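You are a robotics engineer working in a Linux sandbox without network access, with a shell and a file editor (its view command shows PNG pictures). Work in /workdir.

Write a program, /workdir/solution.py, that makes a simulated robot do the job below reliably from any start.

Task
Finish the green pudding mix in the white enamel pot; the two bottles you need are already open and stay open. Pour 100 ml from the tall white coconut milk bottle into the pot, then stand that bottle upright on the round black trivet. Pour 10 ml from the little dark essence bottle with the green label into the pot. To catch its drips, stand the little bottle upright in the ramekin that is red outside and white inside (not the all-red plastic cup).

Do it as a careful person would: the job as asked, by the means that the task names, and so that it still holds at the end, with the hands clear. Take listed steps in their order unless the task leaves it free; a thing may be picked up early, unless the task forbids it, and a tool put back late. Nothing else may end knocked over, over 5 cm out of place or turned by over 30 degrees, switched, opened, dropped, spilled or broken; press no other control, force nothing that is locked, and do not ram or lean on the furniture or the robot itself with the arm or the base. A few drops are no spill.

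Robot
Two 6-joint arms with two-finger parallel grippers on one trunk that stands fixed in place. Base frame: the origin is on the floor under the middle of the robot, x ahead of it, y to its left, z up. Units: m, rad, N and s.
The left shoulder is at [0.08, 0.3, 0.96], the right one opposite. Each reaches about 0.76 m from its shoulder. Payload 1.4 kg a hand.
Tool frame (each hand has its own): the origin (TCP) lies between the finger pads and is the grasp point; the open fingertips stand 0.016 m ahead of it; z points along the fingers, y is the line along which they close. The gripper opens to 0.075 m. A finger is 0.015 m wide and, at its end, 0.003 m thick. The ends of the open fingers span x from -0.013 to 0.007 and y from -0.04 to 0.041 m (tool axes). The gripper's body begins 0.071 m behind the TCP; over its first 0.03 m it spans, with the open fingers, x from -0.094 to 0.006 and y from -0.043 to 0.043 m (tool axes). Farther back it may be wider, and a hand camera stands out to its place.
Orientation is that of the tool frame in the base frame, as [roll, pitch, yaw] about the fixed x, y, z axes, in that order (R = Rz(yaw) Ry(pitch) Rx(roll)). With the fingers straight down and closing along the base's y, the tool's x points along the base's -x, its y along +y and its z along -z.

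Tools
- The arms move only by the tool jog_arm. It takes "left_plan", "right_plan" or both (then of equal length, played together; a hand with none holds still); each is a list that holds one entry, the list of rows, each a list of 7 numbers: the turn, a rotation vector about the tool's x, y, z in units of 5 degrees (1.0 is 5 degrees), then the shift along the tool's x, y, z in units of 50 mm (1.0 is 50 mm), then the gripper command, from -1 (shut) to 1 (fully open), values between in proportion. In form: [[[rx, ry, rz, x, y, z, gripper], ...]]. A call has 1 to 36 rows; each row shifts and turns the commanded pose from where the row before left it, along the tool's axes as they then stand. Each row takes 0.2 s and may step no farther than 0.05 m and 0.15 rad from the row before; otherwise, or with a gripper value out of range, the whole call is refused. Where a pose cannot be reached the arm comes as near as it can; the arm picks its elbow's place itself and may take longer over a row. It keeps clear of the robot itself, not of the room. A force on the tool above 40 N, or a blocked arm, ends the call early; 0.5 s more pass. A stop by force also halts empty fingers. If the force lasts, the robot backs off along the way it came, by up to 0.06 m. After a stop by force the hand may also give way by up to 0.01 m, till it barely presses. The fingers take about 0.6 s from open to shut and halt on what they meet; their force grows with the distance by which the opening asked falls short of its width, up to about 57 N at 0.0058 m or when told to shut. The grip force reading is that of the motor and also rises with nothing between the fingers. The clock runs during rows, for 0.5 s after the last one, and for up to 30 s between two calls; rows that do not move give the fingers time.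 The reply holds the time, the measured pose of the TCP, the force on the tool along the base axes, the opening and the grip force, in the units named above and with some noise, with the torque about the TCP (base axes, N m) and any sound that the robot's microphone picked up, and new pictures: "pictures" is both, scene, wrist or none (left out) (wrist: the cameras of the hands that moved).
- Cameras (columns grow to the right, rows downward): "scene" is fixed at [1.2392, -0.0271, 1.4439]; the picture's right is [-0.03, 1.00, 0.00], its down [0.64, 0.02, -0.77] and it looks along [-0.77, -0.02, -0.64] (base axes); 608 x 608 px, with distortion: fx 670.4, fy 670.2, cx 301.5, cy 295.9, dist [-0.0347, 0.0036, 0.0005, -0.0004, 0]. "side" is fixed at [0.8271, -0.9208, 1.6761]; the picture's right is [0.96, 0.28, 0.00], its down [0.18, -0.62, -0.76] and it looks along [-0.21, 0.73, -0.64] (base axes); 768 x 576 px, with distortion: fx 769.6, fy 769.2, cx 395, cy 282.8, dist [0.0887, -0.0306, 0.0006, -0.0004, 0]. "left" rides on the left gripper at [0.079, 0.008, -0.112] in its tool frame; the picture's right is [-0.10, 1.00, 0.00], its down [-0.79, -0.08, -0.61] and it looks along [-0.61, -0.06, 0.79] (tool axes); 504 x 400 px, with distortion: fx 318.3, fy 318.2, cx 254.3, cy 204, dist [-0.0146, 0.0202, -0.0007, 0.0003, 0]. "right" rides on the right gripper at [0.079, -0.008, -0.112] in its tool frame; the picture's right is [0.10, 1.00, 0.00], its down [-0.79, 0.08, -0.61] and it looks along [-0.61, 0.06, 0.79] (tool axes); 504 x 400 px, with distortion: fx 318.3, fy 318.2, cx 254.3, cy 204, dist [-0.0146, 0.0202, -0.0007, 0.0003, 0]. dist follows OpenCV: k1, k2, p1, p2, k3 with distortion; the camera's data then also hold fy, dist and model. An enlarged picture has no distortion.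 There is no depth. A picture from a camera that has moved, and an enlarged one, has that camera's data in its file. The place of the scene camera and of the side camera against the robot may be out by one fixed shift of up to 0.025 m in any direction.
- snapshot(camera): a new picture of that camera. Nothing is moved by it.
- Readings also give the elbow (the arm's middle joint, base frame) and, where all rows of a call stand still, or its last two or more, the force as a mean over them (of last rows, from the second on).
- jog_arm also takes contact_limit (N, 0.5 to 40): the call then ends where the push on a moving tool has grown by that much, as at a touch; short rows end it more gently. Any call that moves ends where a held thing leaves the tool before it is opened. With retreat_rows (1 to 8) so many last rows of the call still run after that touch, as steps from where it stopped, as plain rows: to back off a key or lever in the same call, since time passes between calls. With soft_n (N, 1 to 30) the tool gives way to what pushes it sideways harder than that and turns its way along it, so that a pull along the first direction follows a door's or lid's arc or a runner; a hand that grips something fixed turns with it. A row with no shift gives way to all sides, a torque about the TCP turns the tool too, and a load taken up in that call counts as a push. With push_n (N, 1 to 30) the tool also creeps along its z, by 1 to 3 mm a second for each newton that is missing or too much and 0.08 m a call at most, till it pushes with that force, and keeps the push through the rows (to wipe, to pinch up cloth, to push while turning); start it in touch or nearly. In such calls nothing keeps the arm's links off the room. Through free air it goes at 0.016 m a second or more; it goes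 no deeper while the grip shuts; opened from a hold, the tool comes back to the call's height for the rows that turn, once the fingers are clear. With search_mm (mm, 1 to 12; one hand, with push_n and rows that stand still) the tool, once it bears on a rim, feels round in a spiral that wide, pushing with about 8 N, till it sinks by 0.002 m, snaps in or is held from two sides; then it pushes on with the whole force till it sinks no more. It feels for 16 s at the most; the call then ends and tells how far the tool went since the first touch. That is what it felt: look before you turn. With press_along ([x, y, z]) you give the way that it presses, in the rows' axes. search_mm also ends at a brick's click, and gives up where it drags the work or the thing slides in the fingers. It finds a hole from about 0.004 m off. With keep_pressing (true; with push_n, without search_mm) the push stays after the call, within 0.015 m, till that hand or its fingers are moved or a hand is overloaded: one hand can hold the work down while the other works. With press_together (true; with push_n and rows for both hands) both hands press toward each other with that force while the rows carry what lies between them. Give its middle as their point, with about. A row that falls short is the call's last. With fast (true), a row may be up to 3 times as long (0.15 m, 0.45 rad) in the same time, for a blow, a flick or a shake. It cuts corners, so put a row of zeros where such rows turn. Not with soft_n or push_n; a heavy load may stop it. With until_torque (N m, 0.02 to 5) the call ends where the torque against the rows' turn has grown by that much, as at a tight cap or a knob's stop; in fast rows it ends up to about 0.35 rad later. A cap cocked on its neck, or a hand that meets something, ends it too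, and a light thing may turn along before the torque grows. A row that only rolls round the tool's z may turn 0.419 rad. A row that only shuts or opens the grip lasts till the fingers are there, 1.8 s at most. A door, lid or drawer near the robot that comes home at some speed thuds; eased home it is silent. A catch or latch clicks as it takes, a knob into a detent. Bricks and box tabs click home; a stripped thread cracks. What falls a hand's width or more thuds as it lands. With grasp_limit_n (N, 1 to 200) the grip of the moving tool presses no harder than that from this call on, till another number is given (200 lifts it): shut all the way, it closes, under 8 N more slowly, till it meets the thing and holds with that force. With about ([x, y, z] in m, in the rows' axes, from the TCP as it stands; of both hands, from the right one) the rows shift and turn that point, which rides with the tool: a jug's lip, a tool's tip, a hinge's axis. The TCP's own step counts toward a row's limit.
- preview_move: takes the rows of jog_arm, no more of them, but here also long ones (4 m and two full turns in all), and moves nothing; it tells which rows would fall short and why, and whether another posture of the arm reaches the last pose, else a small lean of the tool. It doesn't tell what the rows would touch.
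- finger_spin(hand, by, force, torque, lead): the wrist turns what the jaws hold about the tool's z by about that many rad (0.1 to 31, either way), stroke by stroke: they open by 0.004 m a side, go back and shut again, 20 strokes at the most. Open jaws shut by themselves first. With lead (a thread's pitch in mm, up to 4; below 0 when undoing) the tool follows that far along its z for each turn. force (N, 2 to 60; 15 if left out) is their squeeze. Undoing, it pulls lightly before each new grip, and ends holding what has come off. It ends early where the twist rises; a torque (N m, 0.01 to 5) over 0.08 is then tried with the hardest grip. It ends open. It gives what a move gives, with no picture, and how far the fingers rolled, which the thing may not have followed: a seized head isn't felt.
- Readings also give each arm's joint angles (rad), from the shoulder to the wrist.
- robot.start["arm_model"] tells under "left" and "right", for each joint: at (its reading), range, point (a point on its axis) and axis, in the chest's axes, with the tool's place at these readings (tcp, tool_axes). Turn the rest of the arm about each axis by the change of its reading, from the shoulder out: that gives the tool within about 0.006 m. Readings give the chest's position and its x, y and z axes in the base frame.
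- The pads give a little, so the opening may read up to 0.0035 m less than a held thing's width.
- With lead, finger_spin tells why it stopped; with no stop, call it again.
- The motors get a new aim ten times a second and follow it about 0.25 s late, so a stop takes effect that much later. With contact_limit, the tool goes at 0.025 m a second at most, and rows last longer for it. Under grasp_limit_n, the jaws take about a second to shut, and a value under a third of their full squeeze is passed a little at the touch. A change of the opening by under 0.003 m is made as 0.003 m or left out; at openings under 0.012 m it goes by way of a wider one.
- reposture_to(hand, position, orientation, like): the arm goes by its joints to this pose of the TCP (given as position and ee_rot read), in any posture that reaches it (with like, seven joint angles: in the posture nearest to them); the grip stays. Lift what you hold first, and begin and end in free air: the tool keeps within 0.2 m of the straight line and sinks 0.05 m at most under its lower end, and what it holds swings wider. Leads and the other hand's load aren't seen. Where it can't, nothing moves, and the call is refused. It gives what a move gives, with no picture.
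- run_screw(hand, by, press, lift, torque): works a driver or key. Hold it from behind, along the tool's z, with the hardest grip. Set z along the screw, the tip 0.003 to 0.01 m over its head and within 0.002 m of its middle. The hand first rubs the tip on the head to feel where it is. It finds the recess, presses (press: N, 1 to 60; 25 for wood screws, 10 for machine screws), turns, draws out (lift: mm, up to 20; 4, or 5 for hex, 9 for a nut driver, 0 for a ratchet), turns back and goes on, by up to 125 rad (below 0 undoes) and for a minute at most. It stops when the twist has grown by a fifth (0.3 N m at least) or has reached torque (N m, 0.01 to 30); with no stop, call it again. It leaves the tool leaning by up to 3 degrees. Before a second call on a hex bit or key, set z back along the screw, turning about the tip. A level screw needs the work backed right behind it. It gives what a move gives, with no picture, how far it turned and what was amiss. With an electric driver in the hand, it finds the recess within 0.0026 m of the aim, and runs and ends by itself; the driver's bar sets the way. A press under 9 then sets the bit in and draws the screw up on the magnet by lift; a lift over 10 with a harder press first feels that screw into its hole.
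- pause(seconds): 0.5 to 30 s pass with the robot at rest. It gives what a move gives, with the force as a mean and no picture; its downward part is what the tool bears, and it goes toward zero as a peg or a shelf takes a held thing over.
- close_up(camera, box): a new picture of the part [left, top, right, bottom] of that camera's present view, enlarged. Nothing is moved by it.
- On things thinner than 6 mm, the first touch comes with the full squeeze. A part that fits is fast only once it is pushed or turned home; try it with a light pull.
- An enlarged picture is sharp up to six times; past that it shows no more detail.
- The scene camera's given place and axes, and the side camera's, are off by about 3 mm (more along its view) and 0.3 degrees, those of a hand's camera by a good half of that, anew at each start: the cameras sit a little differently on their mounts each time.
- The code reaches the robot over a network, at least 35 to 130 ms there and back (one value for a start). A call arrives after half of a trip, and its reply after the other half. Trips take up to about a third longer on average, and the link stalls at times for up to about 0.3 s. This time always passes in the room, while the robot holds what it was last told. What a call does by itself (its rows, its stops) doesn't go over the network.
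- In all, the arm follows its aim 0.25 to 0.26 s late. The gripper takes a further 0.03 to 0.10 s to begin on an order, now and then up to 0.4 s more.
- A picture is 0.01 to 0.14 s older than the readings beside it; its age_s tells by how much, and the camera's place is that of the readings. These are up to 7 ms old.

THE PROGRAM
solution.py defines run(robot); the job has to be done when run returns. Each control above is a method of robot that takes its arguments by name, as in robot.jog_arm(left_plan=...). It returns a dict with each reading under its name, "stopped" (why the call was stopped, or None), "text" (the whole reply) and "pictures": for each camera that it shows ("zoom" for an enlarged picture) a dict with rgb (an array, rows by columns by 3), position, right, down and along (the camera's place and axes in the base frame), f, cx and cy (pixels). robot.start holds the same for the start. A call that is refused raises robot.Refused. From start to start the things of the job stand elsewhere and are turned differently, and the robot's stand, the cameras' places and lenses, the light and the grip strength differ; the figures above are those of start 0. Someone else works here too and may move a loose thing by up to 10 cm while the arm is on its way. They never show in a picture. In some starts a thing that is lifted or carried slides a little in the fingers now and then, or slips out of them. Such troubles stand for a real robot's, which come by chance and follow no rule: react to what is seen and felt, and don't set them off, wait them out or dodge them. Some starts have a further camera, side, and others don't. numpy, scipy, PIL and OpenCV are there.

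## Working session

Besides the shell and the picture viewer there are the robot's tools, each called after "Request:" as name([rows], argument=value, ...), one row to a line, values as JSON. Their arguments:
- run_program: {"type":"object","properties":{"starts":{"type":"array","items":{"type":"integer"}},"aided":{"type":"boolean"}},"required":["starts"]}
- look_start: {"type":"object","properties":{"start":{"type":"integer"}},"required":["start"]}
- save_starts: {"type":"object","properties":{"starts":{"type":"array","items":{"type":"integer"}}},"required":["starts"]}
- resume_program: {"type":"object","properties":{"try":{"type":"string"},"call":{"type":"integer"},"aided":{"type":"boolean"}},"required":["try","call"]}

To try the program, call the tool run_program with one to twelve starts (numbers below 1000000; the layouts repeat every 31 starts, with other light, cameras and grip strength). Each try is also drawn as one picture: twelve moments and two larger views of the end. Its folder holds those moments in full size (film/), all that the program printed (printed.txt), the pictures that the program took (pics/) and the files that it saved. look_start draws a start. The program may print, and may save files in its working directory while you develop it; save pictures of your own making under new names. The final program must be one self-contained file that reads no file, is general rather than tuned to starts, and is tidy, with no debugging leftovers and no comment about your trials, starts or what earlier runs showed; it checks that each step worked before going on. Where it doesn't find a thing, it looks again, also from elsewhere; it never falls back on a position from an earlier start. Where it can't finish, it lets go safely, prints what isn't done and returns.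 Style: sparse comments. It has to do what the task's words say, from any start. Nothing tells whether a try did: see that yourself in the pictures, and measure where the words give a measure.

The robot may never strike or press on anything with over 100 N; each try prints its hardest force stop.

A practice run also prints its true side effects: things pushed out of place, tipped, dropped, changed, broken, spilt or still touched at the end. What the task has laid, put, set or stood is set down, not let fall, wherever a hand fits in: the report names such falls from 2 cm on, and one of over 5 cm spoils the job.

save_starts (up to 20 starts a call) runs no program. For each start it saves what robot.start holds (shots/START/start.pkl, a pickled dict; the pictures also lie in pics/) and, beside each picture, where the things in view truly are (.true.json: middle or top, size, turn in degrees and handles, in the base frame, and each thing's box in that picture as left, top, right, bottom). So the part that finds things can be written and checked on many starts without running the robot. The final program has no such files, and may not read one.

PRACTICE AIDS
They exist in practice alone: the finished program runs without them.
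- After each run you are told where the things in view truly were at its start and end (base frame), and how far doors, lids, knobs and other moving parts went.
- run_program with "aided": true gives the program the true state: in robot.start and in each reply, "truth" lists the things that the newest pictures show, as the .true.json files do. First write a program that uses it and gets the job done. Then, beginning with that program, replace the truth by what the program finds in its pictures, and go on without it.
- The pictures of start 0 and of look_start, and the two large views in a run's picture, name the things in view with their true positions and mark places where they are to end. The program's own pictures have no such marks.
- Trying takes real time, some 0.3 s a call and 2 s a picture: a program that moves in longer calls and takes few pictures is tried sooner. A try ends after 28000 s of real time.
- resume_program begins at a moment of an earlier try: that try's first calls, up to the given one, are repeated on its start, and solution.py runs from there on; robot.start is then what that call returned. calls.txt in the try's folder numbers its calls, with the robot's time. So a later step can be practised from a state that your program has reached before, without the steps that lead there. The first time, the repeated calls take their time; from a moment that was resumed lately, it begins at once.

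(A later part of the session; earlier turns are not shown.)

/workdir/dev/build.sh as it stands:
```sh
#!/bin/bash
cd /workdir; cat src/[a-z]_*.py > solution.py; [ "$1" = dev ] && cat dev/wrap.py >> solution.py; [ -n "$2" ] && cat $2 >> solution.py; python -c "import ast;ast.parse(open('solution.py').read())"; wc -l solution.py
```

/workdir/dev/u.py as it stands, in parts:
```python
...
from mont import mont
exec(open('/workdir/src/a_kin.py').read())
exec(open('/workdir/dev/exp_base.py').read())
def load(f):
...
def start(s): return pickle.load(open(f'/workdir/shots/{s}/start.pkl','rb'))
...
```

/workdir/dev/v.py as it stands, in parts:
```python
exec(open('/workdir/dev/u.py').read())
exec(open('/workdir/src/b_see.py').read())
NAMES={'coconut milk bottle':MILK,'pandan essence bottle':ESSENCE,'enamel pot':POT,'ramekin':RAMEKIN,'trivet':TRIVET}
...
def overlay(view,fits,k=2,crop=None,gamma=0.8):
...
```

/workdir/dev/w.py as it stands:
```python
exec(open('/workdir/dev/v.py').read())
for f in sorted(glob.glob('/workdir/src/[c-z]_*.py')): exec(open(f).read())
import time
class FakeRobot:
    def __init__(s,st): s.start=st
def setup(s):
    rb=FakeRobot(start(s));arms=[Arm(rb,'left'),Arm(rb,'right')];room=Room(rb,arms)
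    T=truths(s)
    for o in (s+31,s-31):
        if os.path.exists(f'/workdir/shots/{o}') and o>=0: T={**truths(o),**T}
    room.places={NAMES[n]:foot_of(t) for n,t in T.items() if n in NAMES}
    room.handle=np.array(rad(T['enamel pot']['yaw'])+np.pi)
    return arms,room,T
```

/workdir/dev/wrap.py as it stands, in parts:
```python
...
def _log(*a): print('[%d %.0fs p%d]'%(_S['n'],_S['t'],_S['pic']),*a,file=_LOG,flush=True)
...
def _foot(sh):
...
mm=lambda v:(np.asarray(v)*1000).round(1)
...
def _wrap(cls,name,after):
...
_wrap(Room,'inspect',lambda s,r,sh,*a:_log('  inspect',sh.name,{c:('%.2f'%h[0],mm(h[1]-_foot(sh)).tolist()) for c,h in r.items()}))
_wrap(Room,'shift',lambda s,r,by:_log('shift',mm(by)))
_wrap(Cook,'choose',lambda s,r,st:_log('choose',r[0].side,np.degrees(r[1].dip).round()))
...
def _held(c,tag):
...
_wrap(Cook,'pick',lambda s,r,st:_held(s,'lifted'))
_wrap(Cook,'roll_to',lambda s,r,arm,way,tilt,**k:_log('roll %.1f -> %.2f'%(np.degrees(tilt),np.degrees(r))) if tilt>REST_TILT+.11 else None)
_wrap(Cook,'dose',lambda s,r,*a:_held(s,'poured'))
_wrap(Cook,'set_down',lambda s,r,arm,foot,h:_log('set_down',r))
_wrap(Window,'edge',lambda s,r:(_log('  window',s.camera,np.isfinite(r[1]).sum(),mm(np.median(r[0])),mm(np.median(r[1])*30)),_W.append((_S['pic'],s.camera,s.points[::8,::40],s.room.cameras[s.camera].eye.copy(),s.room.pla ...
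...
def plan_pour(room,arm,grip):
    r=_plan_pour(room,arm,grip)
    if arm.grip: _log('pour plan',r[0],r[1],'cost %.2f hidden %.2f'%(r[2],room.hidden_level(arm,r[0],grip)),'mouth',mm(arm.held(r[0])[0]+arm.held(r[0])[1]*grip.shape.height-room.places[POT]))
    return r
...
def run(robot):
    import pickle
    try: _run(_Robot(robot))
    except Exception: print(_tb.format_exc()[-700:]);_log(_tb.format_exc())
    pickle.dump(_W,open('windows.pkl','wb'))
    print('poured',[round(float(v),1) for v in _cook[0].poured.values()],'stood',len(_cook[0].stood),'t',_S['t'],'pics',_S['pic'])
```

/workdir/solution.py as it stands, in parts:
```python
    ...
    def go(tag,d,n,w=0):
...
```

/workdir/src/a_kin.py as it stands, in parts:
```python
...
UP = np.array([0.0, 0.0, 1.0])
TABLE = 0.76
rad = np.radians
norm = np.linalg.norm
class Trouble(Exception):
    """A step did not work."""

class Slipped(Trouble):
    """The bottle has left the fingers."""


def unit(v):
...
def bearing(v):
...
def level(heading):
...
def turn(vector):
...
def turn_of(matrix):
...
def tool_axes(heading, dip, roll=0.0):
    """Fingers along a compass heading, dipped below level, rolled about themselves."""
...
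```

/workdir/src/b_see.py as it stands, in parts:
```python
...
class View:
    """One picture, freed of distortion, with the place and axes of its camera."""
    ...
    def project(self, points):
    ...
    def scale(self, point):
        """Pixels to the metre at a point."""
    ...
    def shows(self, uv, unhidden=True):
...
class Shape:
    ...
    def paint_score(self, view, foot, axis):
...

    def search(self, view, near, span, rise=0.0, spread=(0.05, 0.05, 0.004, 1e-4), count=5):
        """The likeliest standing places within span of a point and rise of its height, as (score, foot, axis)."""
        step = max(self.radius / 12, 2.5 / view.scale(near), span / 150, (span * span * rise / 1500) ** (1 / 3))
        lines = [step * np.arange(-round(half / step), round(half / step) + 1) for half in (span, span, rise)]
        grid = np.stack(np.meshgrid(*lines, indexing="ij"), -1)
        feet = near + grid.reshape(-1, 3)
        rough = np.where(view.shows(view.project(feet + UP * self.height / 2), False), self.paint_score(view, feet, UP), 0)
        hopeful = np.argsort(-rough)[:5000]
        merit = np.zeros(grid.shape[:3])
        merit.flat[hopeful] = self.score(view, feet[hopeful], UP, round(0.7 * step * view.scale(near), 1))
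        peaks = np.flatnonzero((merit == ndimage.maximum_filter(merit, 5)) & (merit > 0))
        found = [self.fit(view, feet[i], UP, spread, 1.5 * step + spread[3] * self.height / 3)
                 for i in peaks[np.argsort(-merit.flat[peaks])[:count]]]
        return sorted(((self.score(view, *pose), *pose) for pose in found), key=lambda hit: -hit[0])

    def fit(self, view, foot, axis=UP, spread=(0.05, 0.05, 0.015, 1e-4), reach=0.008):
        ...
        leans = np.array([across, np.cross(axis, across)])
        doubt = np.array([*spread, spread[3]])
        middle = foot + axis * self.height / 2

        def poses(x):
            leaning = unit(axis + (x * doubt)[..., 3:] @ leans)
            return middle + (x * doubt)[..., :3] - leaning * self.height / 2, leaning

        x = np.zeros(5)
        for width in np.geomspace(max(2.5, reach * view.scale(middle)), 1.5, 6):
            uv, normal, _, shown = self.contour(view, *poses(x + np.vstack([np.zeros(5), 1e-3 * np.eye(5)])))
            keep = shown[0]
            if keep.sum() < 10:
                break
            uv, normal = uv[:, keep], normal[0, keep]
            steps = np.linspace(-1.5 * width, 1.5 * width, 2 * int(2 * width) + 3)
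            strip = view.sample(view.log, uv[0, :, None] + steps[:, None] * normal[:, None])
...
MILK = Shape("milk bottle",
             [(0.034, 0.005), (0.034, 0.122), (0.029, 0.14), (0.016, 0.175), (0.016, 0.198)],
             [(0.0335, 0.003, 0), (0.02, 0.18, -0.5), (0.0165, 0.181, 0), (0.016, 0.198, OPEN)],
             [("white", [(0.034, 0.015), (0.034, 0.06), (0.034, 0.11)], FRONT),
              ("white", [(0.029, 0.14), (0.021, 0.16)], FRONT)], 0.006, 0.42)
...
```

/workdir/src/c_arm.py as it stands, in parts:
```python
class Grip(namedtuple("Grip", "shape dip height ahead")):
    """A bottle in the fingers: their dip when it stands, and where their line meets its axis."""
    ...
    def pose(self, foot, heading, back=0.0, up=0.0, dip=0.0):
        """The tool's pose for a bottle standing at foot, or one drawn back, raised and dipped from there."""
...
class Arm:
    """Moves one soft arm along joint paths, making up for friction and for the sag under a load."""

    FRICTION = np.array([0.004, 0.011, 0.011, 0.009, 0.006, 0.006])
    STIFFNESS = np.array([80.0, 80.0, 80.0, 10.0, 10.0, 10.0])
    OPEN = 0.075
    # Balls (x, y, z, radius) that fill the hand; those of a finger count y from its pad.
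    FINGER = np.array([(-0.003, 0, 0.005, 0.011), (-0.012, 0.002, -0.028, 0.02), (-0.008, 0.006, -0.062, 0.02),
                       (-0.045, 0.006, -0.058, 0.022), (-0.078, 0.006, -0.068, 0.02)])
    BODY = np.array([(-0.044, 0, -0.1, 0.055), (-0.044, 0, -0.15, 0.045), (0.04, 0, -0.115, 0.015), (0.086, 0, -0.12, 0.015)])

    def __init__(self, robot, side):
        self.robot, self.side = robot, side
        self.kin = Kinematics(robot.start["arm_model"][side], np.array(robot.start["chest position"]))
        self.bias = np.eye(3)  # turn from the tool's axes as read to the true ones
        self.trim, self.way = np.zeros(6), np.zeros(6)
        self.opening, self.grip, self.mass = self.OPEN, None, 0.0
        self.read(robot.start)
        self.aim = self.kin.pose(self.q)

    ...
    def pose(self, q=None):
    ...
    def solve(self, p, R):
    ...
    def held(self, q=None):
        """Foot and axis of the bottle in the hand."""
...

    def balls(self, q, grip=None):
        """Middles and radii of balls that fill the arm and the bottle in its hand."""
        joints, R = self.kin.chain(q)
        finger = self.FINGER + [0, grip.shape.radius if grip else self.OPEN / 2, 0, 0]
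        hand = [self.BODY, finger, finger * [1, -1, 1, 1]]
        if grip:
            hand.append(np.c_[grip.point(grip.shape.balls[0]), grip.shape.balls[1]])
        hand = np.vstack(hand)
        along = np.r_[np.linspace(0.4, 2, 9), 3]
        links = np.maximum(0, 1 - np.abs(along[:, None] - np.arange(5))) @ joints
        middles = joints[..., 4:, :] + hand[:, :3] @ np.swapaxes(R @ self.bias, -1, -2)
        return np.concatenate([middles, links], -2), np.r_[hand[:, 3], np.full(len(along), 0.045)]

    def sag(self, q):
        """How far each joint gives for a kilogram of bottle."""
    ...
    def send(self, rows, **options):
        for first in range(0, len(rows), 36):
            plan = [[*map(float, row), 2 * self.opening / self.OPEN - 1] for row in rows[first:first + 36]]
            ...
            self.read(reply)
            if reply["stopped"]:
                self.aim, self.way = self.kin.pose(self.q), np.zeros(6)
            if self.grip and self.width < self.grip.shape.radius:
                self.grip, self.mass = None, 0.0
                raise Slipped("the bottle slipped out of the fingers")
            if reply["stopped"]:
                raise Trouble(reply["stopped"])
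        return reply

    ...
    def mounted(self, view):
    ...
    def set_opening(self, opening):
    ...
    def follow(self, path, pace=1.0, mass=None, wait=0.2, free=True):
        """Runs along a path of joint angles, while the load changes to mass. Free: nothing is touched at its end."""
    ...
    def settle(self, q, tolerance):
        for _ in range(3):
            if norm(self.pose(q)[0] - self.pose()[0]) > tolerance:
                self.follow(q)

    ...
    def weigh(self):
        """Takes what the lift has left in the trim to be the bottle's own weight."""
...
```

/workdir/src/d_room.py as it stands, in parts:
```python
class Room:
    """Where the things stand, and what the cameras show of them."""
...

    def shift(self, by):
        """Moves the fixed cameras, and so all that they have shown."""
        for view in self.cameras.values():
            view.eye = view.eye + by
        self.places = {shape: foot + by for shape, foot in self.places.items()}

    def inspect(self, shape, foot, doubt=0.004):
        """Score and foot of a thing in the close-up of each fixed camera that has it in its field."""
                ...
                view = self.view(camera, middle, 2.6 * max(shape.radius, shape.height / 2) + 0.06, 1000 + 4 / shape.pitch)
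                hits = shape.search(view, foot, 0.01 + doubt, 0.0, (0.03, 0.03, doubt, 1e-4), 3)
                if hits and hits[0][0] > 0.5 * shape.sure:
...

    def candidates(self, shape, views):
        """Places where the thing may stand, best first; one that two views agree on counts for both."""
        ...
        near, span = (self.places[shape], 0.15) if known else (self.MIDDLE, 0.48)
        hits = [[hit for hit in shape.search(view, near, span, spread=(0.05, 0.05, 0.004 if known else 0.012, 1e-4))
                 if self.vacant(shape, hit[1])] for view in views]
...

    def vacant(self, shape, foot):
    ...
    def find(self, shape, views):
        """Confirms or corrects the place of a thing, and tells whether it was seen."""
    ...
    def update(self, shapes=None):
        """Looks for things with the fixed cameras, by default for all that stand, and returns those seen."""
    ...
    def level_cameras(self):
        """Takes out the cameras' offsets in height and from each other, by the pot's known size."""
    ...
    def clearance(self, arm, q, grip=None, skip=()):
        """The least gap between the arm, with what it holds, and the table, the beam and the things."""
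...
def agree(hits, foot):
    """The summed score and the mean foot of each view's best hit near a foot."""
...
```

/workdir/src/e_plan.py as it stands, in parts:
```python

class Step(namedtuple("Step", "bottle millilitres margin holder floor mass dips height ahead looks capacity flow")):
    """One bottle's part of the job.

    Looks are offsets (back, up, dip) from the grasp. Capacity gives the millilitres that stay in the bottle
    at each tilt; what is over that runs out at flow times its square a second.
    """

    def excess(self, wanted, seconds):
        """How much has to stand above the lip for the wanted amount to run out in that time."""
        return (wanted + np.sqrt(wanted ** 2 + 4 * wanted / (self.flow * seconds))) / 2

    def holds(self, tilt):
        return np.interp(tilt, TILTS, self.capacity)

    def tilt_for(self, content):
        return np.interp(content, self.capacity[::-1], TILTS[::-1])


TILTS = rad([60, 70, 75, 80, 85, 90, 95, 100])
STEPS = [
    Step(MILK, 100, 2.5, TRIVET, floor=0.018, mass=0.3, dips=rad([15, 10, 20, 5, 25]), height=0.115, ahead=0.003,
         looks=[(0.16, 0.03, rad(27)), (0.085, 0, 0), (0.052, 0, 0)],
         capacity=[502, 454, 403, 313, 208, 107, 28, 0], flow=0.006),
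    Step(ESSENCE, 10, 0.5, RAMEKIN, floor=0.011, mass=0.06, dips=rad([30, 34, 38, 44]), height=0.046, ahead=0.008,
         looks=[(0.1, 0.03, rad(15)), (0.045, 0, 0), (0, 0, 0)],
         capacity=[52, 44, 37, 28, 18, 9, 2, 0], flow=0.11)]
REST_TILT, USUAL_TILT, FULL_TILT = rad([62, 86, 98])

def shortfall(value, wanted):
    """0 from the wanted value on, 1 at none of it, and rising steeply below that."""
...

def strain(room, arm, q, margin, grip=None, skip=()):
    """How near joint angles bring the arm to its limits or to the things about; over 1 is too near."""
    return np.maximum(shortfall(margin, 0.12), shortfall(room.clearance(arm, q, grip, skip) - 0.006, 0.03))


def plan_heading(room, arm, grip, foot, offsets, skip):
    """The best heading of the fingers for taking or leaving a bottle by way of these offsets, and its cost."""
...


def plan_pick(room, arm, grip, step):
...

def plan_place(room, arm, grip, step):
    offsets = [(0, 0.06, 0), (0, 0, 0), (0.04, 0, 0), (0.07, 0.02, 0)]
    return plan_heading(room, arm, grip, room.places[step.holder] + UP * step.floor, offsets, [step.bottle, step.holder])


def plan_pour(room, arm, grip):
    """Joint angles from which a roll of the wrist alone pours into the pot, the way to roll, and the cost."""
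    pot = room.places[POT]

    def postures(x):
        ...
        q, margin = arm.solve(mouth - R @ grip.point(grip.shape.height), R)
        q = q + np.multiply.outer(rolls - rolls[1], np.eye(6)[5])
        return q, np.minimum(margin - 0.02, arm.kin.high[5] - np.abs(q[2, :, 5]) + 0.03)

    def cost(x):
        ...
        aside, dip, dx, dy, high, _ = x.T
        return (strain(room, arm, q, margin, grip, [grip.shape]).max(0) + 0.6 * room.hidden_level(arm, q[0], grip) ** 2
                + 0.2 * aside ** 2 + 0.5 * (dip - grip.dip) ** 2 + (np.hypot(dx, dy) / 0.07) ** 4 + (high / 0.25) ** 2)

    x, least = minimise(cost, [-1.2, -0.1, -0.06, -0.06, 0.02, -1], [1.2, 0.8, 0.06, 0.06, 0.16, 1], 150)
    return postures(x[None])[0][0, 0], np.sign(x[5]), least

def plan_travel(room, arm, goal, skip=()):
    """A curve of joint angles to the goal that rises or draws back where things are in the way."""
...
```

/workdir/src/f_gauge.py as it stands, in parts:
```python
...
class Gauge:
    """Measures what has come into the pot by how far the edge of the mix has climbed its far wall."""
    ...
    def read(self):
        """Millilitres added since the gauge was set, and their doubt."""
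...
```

View /workdir/dev/m.png

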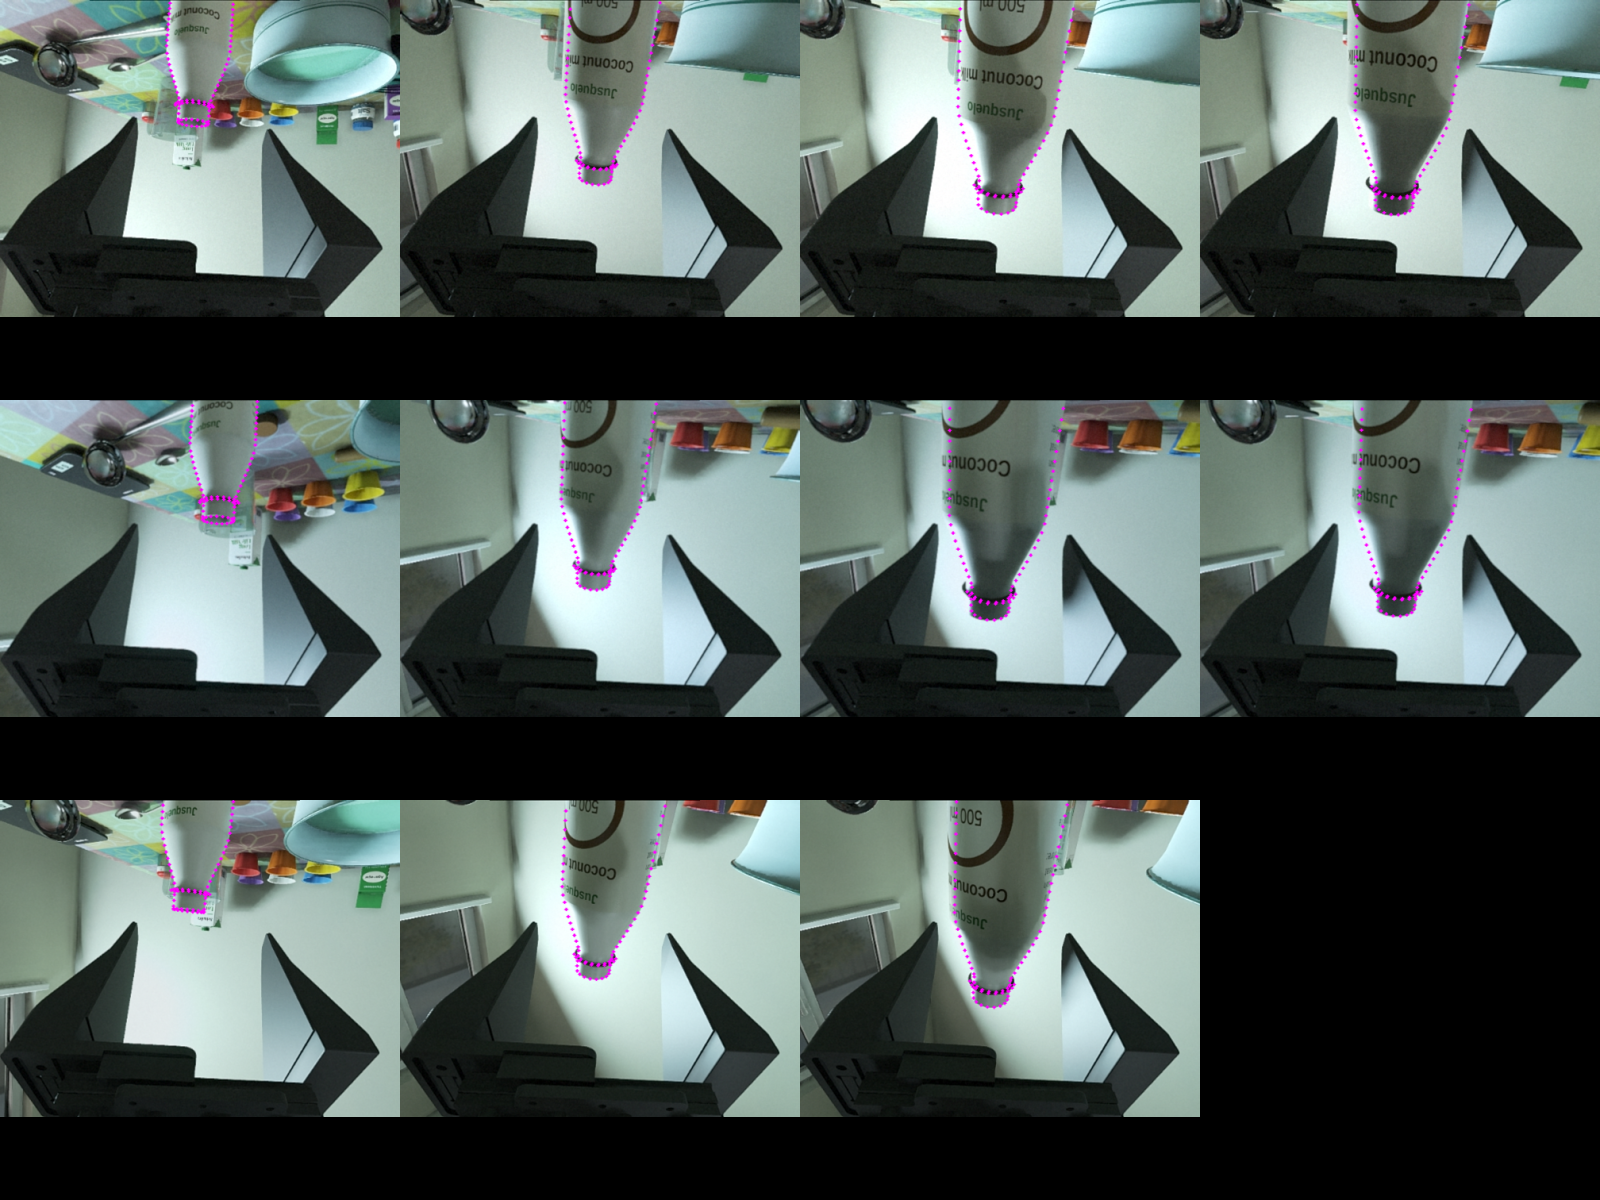

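```bash
cd /workdir; python - <<'E'
import re
p='src/b_see.py';s=open(p).read()
old=s[s.index("    def search(self"):s.index("        x = np.zeros(5)")]
new='''    def search(self, view, near, span, spread=(0.05, 0.05, 0.004, 1e-4), count=5):
        """The likeliest standing places as (score, foot, axis), within span (depth, side, height) of a point."""
        frame = self.frame(view, near, UP)[0]
        step = max(self.radius / 12, 2.5 / view.scale(near), max(span) / 150, (np.prod(span) / 1500) ** (1 / 3))
        lines = [step * np.arange(-round(half / step), round(half / step) + 1) for half in span]
        grid = np.stack(np.meshgrid(*lines, indexing="ij"), -1)
        feet = near + grid.reshape(-1, 3) @ frame
        rough = np.where(view.shows(view.project(feet + UP * self.height / 2), False), self.paint_score(view, feet, UP), 0)
        hopeful = np.argsort(-rough)[:5000]
        merit = np.zeros(grid.shape[:3])
        merit.flat[hopeful] = self.score(view, feet[hopeful], UP, round(0.7 * step * view.scale(near), 1))
        peaks = np.flatnonzero((merit == ndimage.maximum_filter(merit, 5)) & (merit > 0))
        found = [self.fit(view, feet[i], spread, 1.5 * step + spread[3] * self.height / 3)
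                 for i in peaks[np.argsort(-merit.flat[peaks])[:count]]]
        return sorted(((self.score(view, *pose), *pose) for pose in found), key=lambda hit: -hit[0])

    def fit(self, view, foot, spread, reach):
        """Draws a guessed place onto the edges near it; spread is its doubt in depth, side, height and lean."""
        frame = self.frame(view, foot, UP)[0]
        doubt = np.array([*spread, spread[3]])
        middle = foot + UP * self.height / 2

        def poses(x):
            leaning = unit(UP + (x * doubt)[..., 3:] @ frame[:2])
            return middle + (x * doubt)[..., :3] @ frame - leaning * self.height / 2, leaning

'''
s=s.replace(old,new);open(p,'w').write(s)
p='src/d_room.py';s=open(p).read()
s=s.replace("hits = shape.search(view, foot, 0.01 + doubt, 0.0, (0.03, 0.03, doubt, 1e-4), 3)","hits = shape.search(view, foot, (0.01 + doubt, 0.01 + doubt, 0), (0.03, 0.03, doubt, 1e-4), 3)")
s=s.replace("shape.search(view, near, span, spread=(0.05,","shape.search(view, near, (span, span, 0), (0.05,")
open(p,'w').write(s)
E
cat > dev/t.py <<'E'
exec(open('/workdir/dev/w.py').read())
np.set_printoptions(precision=3,suppress=True,linewidth=200)
class Sight2(Sightings):
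    def look(self, span, depth):
        arm, shape = self.arm, self.shape
        view = self.view = arm.look()
        hits = shape.search(view, self.foot, span, (depth, 0.03, 0.02, LEAN if self.seen else 0.08))
        score, foot, axis = self.hit = hits[0]
        p, R = arm.pose()
        top = foot + axis * shape.height*.9
        ray, far = unit(top - view.eye), norm(top - view.eye)
        across = unit(np.cross(ray, axis))
        frame = np.array([across, np.cross(ray, across), ray])
        weights = 1 / (0.001 + far * np.array([0.006, 0.008, 0.06 if depth>.002 else 1]))
        self.seen.append((p, arm.kin.pose(arm.q)[1], (top - p) @ R, axis @ R, weights[:, None] * frame, frame))
        fit = optimize.least_squares(self.misfit, np.r_[turn_of(arm.bias), top], loss="soft_l1", x_scale=0.01)
        arm.bias = turn(fit.x[:3])
        top = p + arm.pose()[1] @ self.seen[-1][2]
        self.foot = top + ray*((fit.x[3:]-top)@ray) - UP * shape.height *.9
    def misfit(self, x):
        bias, middle = turn(x[:3]), x[3:]
        errors = [x[:3] / 0.05, [(middle[2] - self.shape.height *.9 - self.stand) / 0.012]]
        for p, R, point, axis, weighted, frame in self.seen:
            errors += [weighted @ (p + R @ bias @ point - middle), frame @ (R @ bias @ axis - UP) / [0.015, 0.06, 0.06]]
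        return np.concatenate(errors)
L=[];LEAN=.02
for r,ns in (('0',(18,22,27,29)),('0',(47,51,56,58)),('3',(18,23,25,29)),('13',(18,21,23)),('14',None),('7',None)):
    arms,room,T=setup(int(r));foot=room.places[MILK];arm=arms[1]
    ns=ns or [int(os.path.basename(f)[:3]) for f in sorted(glob.glob(f'runs/011_start{r}/pics/*_right.png'))[1:4]]
    c0=View(start(int(r))['pictures']['right']);p0,R0=arm.pose();eye=(c0.eye-p0)@R0;ax=c0.axes@R0
    S=Sight2(arm,MILK,foot+[.01,.01,0])
    for i,n in enumerate(ns):
        c=load(f'runs/011_start{r}/pics/{n:03d}_right.png');v=View(c);R=v.axes.T@ax;arm.q=arm.kin.solve(v.eye-R@eye,R)[0]
        arm.look=lambda:arm.mounted(View(c))
        S.look((.06,.06,.03) if i==0 else (0,.012,.012),.03 if i==0 else .0005)
        print(r,n,'%.2f'%S.hit[0],((S.hit[1]-foot)*1000).round(0),((S.foot-foot)*1000).round(0),np.degrees(turn_of(arm.bias)).round(1))
        if i>=len(ns)-2: L.append(overlay(S.view,[(MILK,*S.hit[1:])],k=1)[:330,100:430])
grid(L,4,330)
E
python dev/t.py
```

```text
0 18 0.41 [-2.  3.  8.] [-2.  5.  7.] [-0.2  0.5  0.2]
0 22 0.39 [-2.  2.  8.] [-3.  1.  7.] [-0.1  0.5  0. ]
0 27 0.37 [-4.  5.  6.] [-4.  4.  6.] [-0.5  0.6 -0.1]
0 29 0.36 [-4.  6.  7.] [-5.  5.  7.] [-0.7  0.6 -0.2]
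0 47 0.43 [-20.  -6.   9.] [-16.  -3.   7.] [-0.2  0.2  0.3]
0 51 0.38 [-16.  -3.  10.] [-19.  -4.   8.] [-0.2  0.2  0.4]
0 56 0.35 [-21.   0.   7.] [-20.   0.   8.] [-1.1  0.2 -0.1]
0 58 0.29 [-21.   1.   8.] [-20.   1.   8.] [-1.5  0.2 -0.4]
3 18 0.38 [-1.  2. 12.] [2. 5. 9.] [-0.3  0.5  0.4]
3 23 0.37 [ 2.  3. 15.] [-4.  1. 11.] [-0.2  0.5  0.2]
3 25 0.30 [-3. -1.  9.] [-3. -0.  9.] [0.6 0.9 0.6]
3 29 0.31 [-2.  1. 11.] [-4.  1. 11.] [0.6 0.9 0.6]
13 18 0.35 [-5. -1.  0.] [ 1. -0.  1.] [ 0.1 -0.5 -0.2]
13 21 0.39 [1. 3. 1.] [0. 3. 1.] [-0.7 -0.5 -0.7]
13 23 0.42 [1. 1. 1.] [ 1. -1.  1.] [-0.2 -0.5 -0.7]
14 18 0.42 [ 5. 11. 20.] [ 4.  7. 16.] [ 0.7  1.3 -0.7]
14 21 0.29 [ 4.  8. 28.] [-10.   4.  20.] [ 0.3  1.6 -1.2]
14 27 0.31 [-10.   1.  19.] [-9.  2. 19.] [ 0.7  1.6 -0.9]
7 17 0.48 [4. 7. 7.] [1. 1. 4.] [ 0.8  0.8 -0.9]
7 20 0.50 [0. 3. 6.] [-2.  2.  5.] [-0.   0.9 -2. ]
7 26 0.49 [-3.  3.  5.] [-2.  1.  4.] [-0.1  0.9 -2.3]
```

```bash
cd /workdir; python - <<'E'
def sub(p,*pairs):
    s=open(p).read()
    for a,b in pairs:
        assert s.count(a)==1,(p,a,s.count(a))
        s=s.replace(a,b)
    open(p,'w').write(s)
sub('src/a_kin.py',('''class Slipped(Trouble):
    """The bottle has left the fingers."""
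''','''class Upset(Trouble):
    """Something broke off an arm's move; the step can be taken up again."""

    def __init__(self, arm, reason):
        super().__init__(reason)
        self.arm = arm
'''))
sub('src/c_arm.py',
('FRICTION = np.array([0.004, 0.011, 0.011, 0.009, 0.006, 0.006])','FRICTION = np.array([0.0025, 0.007, 0.007, 0.0055, 0.0036, 0.0036])'),
('''        self.trim, self.way = np.zeros(6), np.zeros(6)
''','''        self.droop = 0.0  # how much lower the hand truly is than read
        self.trim, self.way = np.zeros(6), np.zeros(6)
'''),
('''            if reply["stopped"]:
                self.aim, self.way = self.kin.pose(self.q), np.zeros(6)
            if self.grip and self.width < self.grip.shape.radius:
                self.grip, self.mass = None, 0.0
                raise Slipped("the bottle slipped out of the fingers")
            if reply["stopped"]:
                raise Trouble(reply["stopped"])
''','''            slipped = self.grip and self.width < self.grip.shape.radius
            if slipped:
                self.grip, self.mass = None, 0.0
            if reply["stopped"]:
                # The robot now aims at where it stopped, and has since sunk under its load.
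                self.aim, self.way = self.kin.pose(self.q - 0.7 * self.mass * self.sag(self.q)), np.zeros(6)
            if slipped or reply["stopped"]:
                raise Upset(self, "the bottle slipped out of the fingers" if slipped else reply["stopped"])
'''),
('''        for _ in range(3):
            if norm(self.pose(q)[0] - self.pose()[0]) > tolerance:
''','''        """Corrects what is left of a move, unless the load is such that the arm would stick and jump."""
        for _ in range(2):
            if self.mass < 0.17 and norm(self.pose(q)[0] - self.pose()[0]) > tolerance:
'''))
sub('src/e_plan.py',
('"bottle millilitres margin holder floor mass dips height ahead looks capacity flow"','"bottle millilitres margin holder floor leeway mass dips height ahead looks capacity flow"'),
('''    """One bottle's part of the job.

    Looks are offsets (back, up, dip) from the grasp. Capacity gives the millilitres that stay in the bottle
    at each tilt; what is over that runs out at flow times its square a second.
    """

    def excess(self, wanted, seconds):
        """How much has to stand above the lip for the wanted amount to run out in that time."""
        return (wanted + np.sqrt(wanted ** 2 + 4 * wanted / (self.flow * seconds))) / 2

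    def holds(self, tilt):
        return np.interp(tilt, TILTS, self.capacity)

    def tilt_for(self, content):
        return np.interp(content, self.capacity[::-1], TILTS[::-1])


TILTS = rad([60, 70, 75, 80, 85, 90, 95, 100])
''','''    """One bottle's part of the job.

    Leeway is how far above the holder's floor the bottle may seem to land. Looks are offsets (back, up, dip)
    from the grasp. Capacity gives the millilitres that stay in the bottle at each of the tilts, running on
    below zero as the tilt is read some degrees out; what is over that runs out at flow times its square a second.
    """


TILTS = rad([60, 70, 75, 80, 85, 110])
'''),
('floor=0.018, mass=0.3,','floor=0.018, leeway=0.04, mass=0.3,'),
('height=0.115, ahead=0.003','height=0.113, ahead=0.003'),
('capacity=[502, 454, 403, 313, 208, 107, 28, 0]','capacity=[502, 454, 403, 313, 208, -300]'),
('floor=0.011, mass=0.06,','floor=0.011, leeway=0.022, mass=0.08,'),
('capacity=[52, 44, 37, 28, 18, 9, 2, 0]','capacity=[52, 44, 37, 28, 18, -27]'),
('rad([62, 86, 98])','rad([62, 87, 101])'),
('''def strain(room, arm, q, margin, grip=None, skip=()):''','''def strain(room, arm, q, margin, grip=None, skip=(), gap=0.006):'''),
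('shortfall(room.clearance(arm, q, grip, skip) - 0.006, 0.03)','shortfall(room.clearance(arm, q, grip, skip) - gap, 0.03)'),
('pours into the pot, the way to roll, and the cost.','pours into the pot, and their cost.'),
('''        q = q + np.multiply.outer(rolls - rolls[1], np.eye(6)[5])
''','''        q = q + np.multiply.outer(rolls - rolls[1], np.eye(6)[5] * arm.kin.sign)
'''),
('strain(room, arm, q, margin, grip, [grip.shape]).max(0)','strain(room, arm, q, margin, grip, [grip.shape], 0.022).max(0)'),
('[1.2, 0.8, 0.06, 0.06, 0.16, 1]','[1.2, 0.8, 0.06, 0.06, 0.17, 1]'),
('return postures(x[None])[0][0, 0], np.sign(x[5]), least','return postures(x[None])[0][0, 0], least'))
s=open('src/f_gauge.py').read()
s+='''

class Dose:
    """Keeps count of what a bottle has given, and works out the tilt for its next go."""

    HOLD = 2.0

    def __init__(self, step):
        self.step, self.poured, self.guessed = step, 0.0, False
        self.content = self.holds(REST_TILT)

    def holds(self, tilt):
        return np.interp(tilt, TILTS, self.step.capacity)

    def excess(self, wanted):
        """How much has to stand above the lip for the wanted amount to run out in one go."""
        return (wanted + np.sqrt(wanted ** 2 + 4 * wanted / (self.step.flow * (self.HOLD + 1)))) / 2

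    def done(self):
        return self.poured > self.step.millilitres - self.step.margin

    def wanted(self):
        whole, missing = self.step.millilitres, self.step.millilitres - self.poured
        return missing if missing < 0.15 * whole else min(0.7 * missing, 0.4 * whole)

    def tilt(self):
        return np.interp(self.content - self.excess(self.wanted()), self.step.capacity[::-1], TILTS[::-1])

    def book(self, tilt, poured, doubt):
        gain = max(poured - self.poured, 0.0)
        self.content, self.poured = self.holds(tilt) + self.excess(gain + doubt) - gain, poured
'''
open('src/f_gauge.py','w').write(s)
E
cat > src/g_job.py <<'E'


class Sightings:
    """A standing thing as one hand's camera sees it from several poses; these also show how the hand is truly turned."""

    def __init__(self, arm, shape, foot):
        self.arm, self.shape, self.foot, self.seen = arm, shape, foot, []
        self.mark = 0.9 * shape.height
        self.expected = foot[2] + self.mark

    def look(self, span, rise):
        arm, shape = self.arm, self.shape
        view = arm.look()
        # White edges fade against the wall, so from near by that bottle's width doesn't tell its distance.
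        ranging = not (self.seen and shape is MILK)
        spread = 0.03 if ranging else 0.0005, 0.03, 0.02, 0.02 if self.seen else 0.08
        hits = shape.search(view, self.foot, (span * ranging, span, rise), spread)
        if not hits or hits[0][0] < 0.2:
            return False
        _, foot, axis = hits[0]
        p, R = arm.pose()
        mark = foot + axis * self.mark
        ray, far = unit(mark - view.eye), norm(mark - view.eye)
        across = unit(np.cross(ray, axis))
        frame = np.array([across, np.cross(ray, across), ray])
        weights = 1 / (0.001 + far * np.array([0.006, 0.008, 0.04 if ranging else 1]))
        self.seen.append((p, arm.kin.pose(arm.q)[1], (mark - p) @ R, axis @ R, weights[:, None] * frame, frame))
        x = optimize.least_squares(self.misfit, np.r_[turn_of(arm.bias), mark], loss="soft_l1", x_scale=0.01).x
        arm.bias = turn(x[:3])
        mark = p + arm.pose()[1] @ self.seen[-1][2]
        self.foot = mark + ray * ((x[3:] - mark) @ ray) - UP * self.mark
        return True

    def misfit(self, x):
        bias, mark = turn(x[:3]), x[3:]
        errors = [x[:3] / 0.05, [(mark[2] - self.expected) / 0.012]]
        for p, R, point, axis, weighted, frame in self.seen:
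            errors += [weighted @ (p + R @ bias @ point - mark), frame @ (R @ bias @ axis - UP) / [0.015, 0.06, 0.06]]
        return np.concatenate(errors)


class Cook:
    def __init__(self, robot):
        self.arms = [Arm(robot, "left"), Arm(robot, "right")]
        self.room = Room(robot, self.arms)
        self.doses = {step.bottle: Dose(step) for step in STEPS}
        self.stood = set()

    def travel(self, arm, q, tolerance=1.0):
        skip = [arm.grip.shape] if arm.grip else []
        arm.follow(plan_travel(self.room, arm, q, skip)[1:])
        arm.settle(q, tolerance)

    def park(self, arm):
        heading = np.sign(arm.kin.base[1]) * rad(40)
        p = arm.kin.base + 0.29 * level(heading) + 0.09 * UP
        if norm(arm.pose()[0] - p) > 0.04:
            self.travel(arm, arm.solve(p, tool_axes(heading, arm.grip.dip if arm.grip else rad(45)))[0])

    def survey(self):
        for arm in self.arms:
            self.park(arm)
        self.locate(POT)
        self.room.level_cameras()
        self.room.update()

    def locate(self, shape):
        """Where a thing stands now. If it doesn't show, the arms get out of the way, and then look themselves."""
        room = self.room
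        if not room.update([shape]):
            for arm in self.arms:
                self.park(arm)
            if not room.update([shape]):
                room.places.pop(shape, None)
                if not room.update([shape]) and not any(self.scan(arm, shape) for arm in self.arms if not arm.grip):
                    raise Trouble("the %s is nowhere to be seen" % shape.name)
        return room.places[shape]

    def scan(self, arm, shape):
        """Looks over the table with a hand's camera."""
        room = self.room
        for out, dip in ((0.36, 58), (0.32, 85)):
            for heading in -np.sign(arm.kin.base[1]) * rad([15, 55]):
                self.travel(arm, arm.solve(arm.kin.base + out * level(heading) + 0.07 * UP, tool_axes(heading, rad(dip)))[0])
                hits = shape.search(arm.look(), room.MIDDLE, (0.45, 0.45, 0), (0.05, 0.05, 0.04, 0.05))
                for score, foot, _ in hits[:1]:
                    sightings = Sightings(arm, shape, np.r_[foot[:2], TABLE])
                    if score > shape.sure and room.vacant(shape, foot) and sightings.look(0.07, 0.04):
                        room.places[shape] = np.r_[sightings.foot[:2], TABLE]
                        self.park(arm)
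                        return True
        self.park(arm)
        return False

    def choose(self, step):
        """The arm and the grip that suit taking, pouring and leaving the bottle best."""
        options = []
        for arm in self.arms:
            for dip in step.dips:
                grip = Grip(step.bottle, dip, step.height, step.ahead)
                cost = abs(dip - step.dips[0]) + 2 * plan_pick(self.room, arm, grip, step)[1]
                cost += plan_place(self.room, arm, grip, self.room.places[step.holder] + UP * step.floor, step)[1]
                if cost < 6:
                    options.append((cost + plan_pour(self.room, arm, grip)[1], arm, grip))
        if not options:
            raise Trouble("no arm can get at the %s" % step.bottle.name)
        return min(options, key=lambda option: option[0])[1:]

    def pick(self, step):
        for _ in range(6):
            for shape in (step.holder, step.bottle):
                self.locate(shape)
            self.room.refine(step.bottle)
            arm, grip = self.choose(step)
            for other in self.arms:
                if other is not arm:
                    self.park(other)
            if self.grasp(arm, grip, step):
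                p = arm.pose()[0]
                arm.line(p + 0.085 * (UP - 0.25 * level(bearing(p - arm.kin.base))), pace=0.3, mass=step.mass)
                arm.weigh()
                return arm
        raise Trouble("the %s could not be grasped" % step.bottle.name)

    def grasp(self, arm, grip, step):
        """Closes in on the bottle, looking again at each stage, and shuts the fingers on it."""
        room, bottle = self.room, step.bottle
        planned, heading = room.places[bottle], plan_pick(room, arm, grip, step)[0]
        self.travel(arm, arm.solve(*grip.pose(planned, heading, *step.looks[0]))[0])
        in_sight = bottle in room.update()
        if norm(room.places[bottle] - planned) > 0.015:
            return False
        sightings = Sightings(arm, bottle, planned)
        if not sightings.look(0.06, 0.03):
            room.mistakes.setdefault(bottle, []).append((room.places.pop(bottle), 0.03))
            return False
        if not in_sight and norm((sightings.foot - planned)[:2]) > 0.03:
            room.places[bottle] = np.r_[sightings.foot[:2], planned[2]]
        room.align(bottle, sightings.foot)
        heading = plan_pick(room, arm, grip, step)[0]
        for tries, look in enumerate(step.looks[1:] + 2 * step.looks[-1:]):
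            p, R = grip.pose(sightings.foot, heading, *look)
            if tries >= len(step.looks) - 1 and abs((p - arm.pose()[0]) @ R[:, 1]) < 0.002:
                break
            arm.line(p, R, 0.003, pace=0.7)
            if not sightings.look(0.012, 0.012):
                self.back_off(arm)
                return False
        room.align(bottle, sightings.foot)
        arm.line(*grip.pose(sightings.foot, heading), 0.004, pace=0.4)
        arm.set_opening(0.0)
        if abs(arm.width + 0.002 - 2 * bottle.radius) > 0.005:
            arm.set_opening(arm.OPEN)
            self.back_off(arm)
            return False
        p, R = arm.pose()
        dip = np.arcsin(-R[2, 2])
        ahead = (sightings.foot - p) @ level(bearing(R[:, 2])) / np.cos(dip)
        arm.grip = Grip(bottle, dip, p[2] - ahead * np.sin(dip) - sightings.foot[2], ahead)
        arm.droop = sightings.foot[2] - planned[2]
        return True

    def back_off(self, arm):
        p, R = arm.pose()
        arm.line(p - 0.045 * R[:, 2], pace=0.4)
        arm.line(p - 0.08 * R[:, 2] + 0.025 * UP)

    def pour(self, arm, dose):
        room = self.room
        for _ in range(4):
            pot = self.locate(POT)
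            rest, cost = plan_pour(room, arm, arm.grip)
            if cost > 3:
                raise Trouble("the pot is out of reach")
            self.travel(arm, rest, 0.012)
            if room.update([POT]) and norm(room.places[POT] - pot) < 0.01 and self.measure_out(arm, dose):
                return
        raise Trouble("the level in the pot can't be watched")

    def roll_to(self, arm, tilt, **how):
        """Rolls the wrist alone until the bottle has this tilt, and returns the tilt that it then has."""
        path = arm.q + np.outer(np.sign(arm.q[5]) * np.linspace(0.3, 2.05, 50) - arm.q[5], np.eye(6)[5])
        q = arm.q.copy()
        q[5] = np.interp(tilt, np.maximum.accumulate(arm.tilt(path)), path[:, 5])
        arm.follow(q, **how)
        return arm.tilt()

    def measure_out(self, arm, dose):
        """Pours in short goes, each a share of what is missing, and reads the level after each has settled."""
        self.roll_to(arm, REST_TILT + rad(6))
        self.roll_to(arm, REST_TILT, free=False)
        gauge, before, mass = Gauge(self.room), dose.poured, arm.mass
        for _ in range(20):
            tilt = dose.tilt()
            try:
                tilt = self.roll_to(arm, tilt, pace=0.7, wait=dose.HOLD, mass=max(0, mass - (dose.poured - before) / 1000))
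            finally:
                if arm.grip:
                    self.roll_to(arm, REST_TILT, wait=3.0, free=False)
                    amount, doubt = gauge.read()
                    legible = doubt < 0.1 * dose.step.millilitres and before + amount > dose.poured - 3
                    if legible:
                        dose.book(tilt, before + amount, doubt)
                    elif dose.poured > dose.step.margin:
                        dose.book(tilt, dose.poured + dose.wanted(), 0.0)
                        dose.guessed = True
            if dose.done() or not legible:
                return dose.done()
        raise Trouble("no more runs out of the %s" % dose.step.bottle.name)

    def place(self, arm, step):
        room = self.room
        for _ in range(5):
            self.locate(step.holder)
            foot = room.refine(step.holder) + UP * step.floor
            heading = self.hover(arm, step, foot)
            room.update([step.holder])
            if norm((room.places[step.holder] - foot)[:2]) < 0.008 and self.set_down(arm, step, foot, heading):
                return
        raise Trouble("the %s does not go down at the %s" % (step.bottle.name, step.holder.name))

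    def hover(self, arm, step, foot):
        heading, cost = plan_place(self.room, arm, arm.grip, foot, step)
        if cost > 3:
            raise Trouble("the place for the %s is out of reach" % step.bottle.name)
        self.travel(arm, arm.solve(*arm.grip.pose(foot, heading, up=0.06 + max(arm.droop, 0)))[0], 0.004)
        return heading

    def set_down(self, arm, step, foot, heading):
        """Lowers the bottle till it stands and lets go; comes up again if it meets something too soon, or nothing."""
        grip, mass, floor = arm.grip, arm.mass, foot + UP * arm.droop

        def lower(up, **how):
            arm.line(*grip.pose(floor, heading, up=up), free=False, **how)
            return arm.held()[0][2] - floor[2]

        lower(0.015, pace=0.5)
        high, landed = lower(-0.002, pace=0.2, mass=0.0), False
        while not landed and -0.04 < high < step.leeway:
            last, high = high, lower(min(high, -0.002) - 0.01, pace=0.2)
            landed = last - high < 0.004
        if not landed:
            arm.line(*grip.pose(floor, heading, up=0.07), pace=0.5, mass=mass)
            return False
        lower(high - 0.002, pace=0.5)
        self.room.places[grip.shape] = np.r_[arm.held()[0][:2], foot[2]]
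        arm.grip = None
        arm.set_opening(min(arm.OPEN, 2 * grip.shape.radius + 0.016))
        self.back_off(arm)
        arm.opening = arm.OPEN
        return True

    def recover(self, arm):
        if arm.grip:
            arm.line(arm.pose()[0] + 0.08 * UP, pace=0.5)
        else:
            arm.set_opening(arm.OPEN)
            self.back_off(arm)

    def stands(self, step):
        """Whether the bottle is seen upright at its holder."""
        room = self.room
        room.update([step.holder])
        room.find(step.bottle, [room.view(camera) for camera in room.cameras])
        return norm((room.places[step.bottle] - room.places[step.holder])[:2]) < step.holder.radius - 0.8 * step.bottle.radius

    def do(self, step):
        dose, upset = self.doses[step.bottle], None
        for _ in range(8):
            try:
                if upset:
                    arm, upset = upset.arm, None
                    self.recover(arm)
                arm = next((arm for arm in self.arms if arm.grip), None) or self.pick(step)
                if not dose.done():
                    self.pour(arm, dose)
                self.place(arm, step)
                self.park(arm)
            except Upset as error:
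                upset = error
                continue
            if self.stands(step):
                self.stood.add(step.bottle)
                return
        raise Trouble(upset or "the %s does not stay at the %s" % (step.bottle.name, step.holder.name))

    def let_go(self):
        """Stands a bottle that is still in a hand back where it came from, and clears the hands away."""
        for arm in self.arms:
            for step in STEPS:
                if arm.grip and arm.grip.shape is step.bottle:
                    foot = self.room.places[step.bottle]
                    self.set_down(arm, step, foot, self.hover(arm, step, foot))
            self.park(arm)

    def undone(self):
        for step in STEPS:
            dose = self.doses[step.bottle]
            if abs(dose.poured - step.millilitres) > 0.1 * step.millilitres or dose.guessed:
                yield "about %.0f ml were poured from the %s, for %d" % (dose.poured, step.bottle.name, step.millilitres)
            if step.bottle not in self.stood:
                yield "the %s is not seen standing at the %s" % (step.bottle.name, step.holder.name)


def run(robot):
    cook = Cook(robot)
    try:
        cook.survey()
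        for step in STEPS:
            cook.do(step)
    except (Trouble, robot.Refused) as trouble:
        print("Stopped:", trouble)
        try:
            cook.let_go()
        except (Trouble, robot.Refused) as trouble:
            print("Could not clear the hands:", trouble)
    for line in cook.undone():
        print("Not done:", line)
E
python - <<'E'
def sub(p,*pairs):
    s=open(p).read()
    for a,b in pairs:
        assert s.count(a)==1,(p,a,s.count(a))
        s=s.replace(a,b)
    open(p,'w').write(s)
sub('/workdir/src/c_arm.py',('''    def balls(self, q, grip=None):''','''    def tilt(self, q=None):
        return np.arccos(self.held(q)[1][..., 2])

    def balls(self, q, grip=None):'''))
sub('/workdir/src/e_plan.py',('def plan_place(room, arm, grip, step):','def plan_place(room, arm, grip, foot, step):'),
('room.places[step.holder] + UP * step.floor, offsets','foot, offsets'))
sub('/workdir/src/d_room.py',('''    def shift(self, by):
        """Moves the fixed cameras, and so all that they have shown."""
''','''    def align(self, shape, foot):
        """Shifts the fixed cameras, and so all that they have shown, till a thing stands where a hand has seen it."""
        by = (foot - self.places[shape]) * [1, 1, 0]
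'''),('''        self.places = {shape: foot + by for shape, foot in self.places.items()}''','''        self.places = {thing: at + by for thing, at in self.places.items()}'''),
('''    def candidates(self, shape, views):''','''    def refine(self, shape):
        """The place of a thing, made more exact by close-ups."""
        foot = self.places[shape]
        hits = [[hit] for hit in self.inspect(shape, foot).values() if hit[0] > shape.sure]
        self.places[shape] = np.r_[agree(hits, foot)[1][:2], foot[2]]
        return self.places[shape]

    def candidates(self, shape, views):'''))
sub('/workdir/dev/wrap.py',("_wrap(Room,'shift',lambda s,r,by:_log('shift',mm(by)))","_wrap(Room,'align',lambda s,r,sh,f:_log('align',sh.name,mm(f-_foot(sh))))\n_wrap(Room,'refine',lambda s,r,sh:_log('refine',sh.name,'err',mm(r-_foot(sh))))\n_wrap(Cook,'recover',lambda s,r,arm:_log('recovered',arm.side))"),
("lambda s,r,arm,way,tilt,**k:","lambda s,r,arm,tilt,**k:"),("_wrap(Cook,'dose',","_wrap(Cook,'measure_out',"),
("lambda s,r,arm,foot,h:_log('set_down',r))","lambda s,r,arm,st,foot,h:_log('set_down',r,'droop',mm(arm.droop)))\n_wrap(Cook,'stands',lambda s,r,st:_log('stands',r,'true offset',mm(_foot(st.bottle)-_foot(st.holder)),'tilt',_T.get(st.bottle,{}).get('tilt')))\n_wrap(Cook,'hover',lambda s,r,*a:_held(s,'hover'))"),
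("_log('pour plan',r[0],r[1],'cost %.2f hidden %.2f'%(r[2],","_log('pour plan',r[0],'cost %.2f hidden %.2f'%(r[1],"),
("[round(float(v),1) for v in _cook[0].poured.values()]","[round(float(v.poured),1) for v in _cook[0].doses.values()]"))
E
dev/build.sh dev; timeout 500 python dev/fake.py 7 2>&1 | tail -12
```

```text
1270 solution.py
7 Stopped: the milk bottle does not go down at the trivet
Not done: the milk bottle is not seen standing at the trivet
Not done: about 0 ml were poured from the essence bottle, for 10
Not done: the essence bottle is not seen standing at the ramekin
poured [100.0, 0.0] stood 0 t 147.80000000000013 pics 61
```

```bash
cd /workdir; python - <<'E'
p='src/g_job.py';s=open(p).read()
a=s.index("        lower(0.015, pace=0.5)");b=s.index("        lower(high - 0.002, pace=0.5)")
s=s[:a]+'''        lower(0.015, pace=0.5)
        for up in np.arange(-0.002, -0.04, -0.007):
            high = lower(up, pace=0.12, mass=0.0)
            if high > up + 0.006:
                break
        if not up + 0.006 < high < step.leeway:
            arm.line(*grip.pose(floor, heading, up=0.07), pace=0.5, mass=mass)
            return False
'''+s[b:]
open(p,'w').write(s)
E
dev/build.sh dev; timeout 500 python dev/fake.py 13 2>&1 | tail -3
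```

```text
1270 solution.py
Not done: about 0 ml were poured from the essence bottle, for 10
Not done: the essence bottle is not seen standing at the ramekin
poured [100.0, 0.0] stood 0 t 160.5999999999996 pics 61
```

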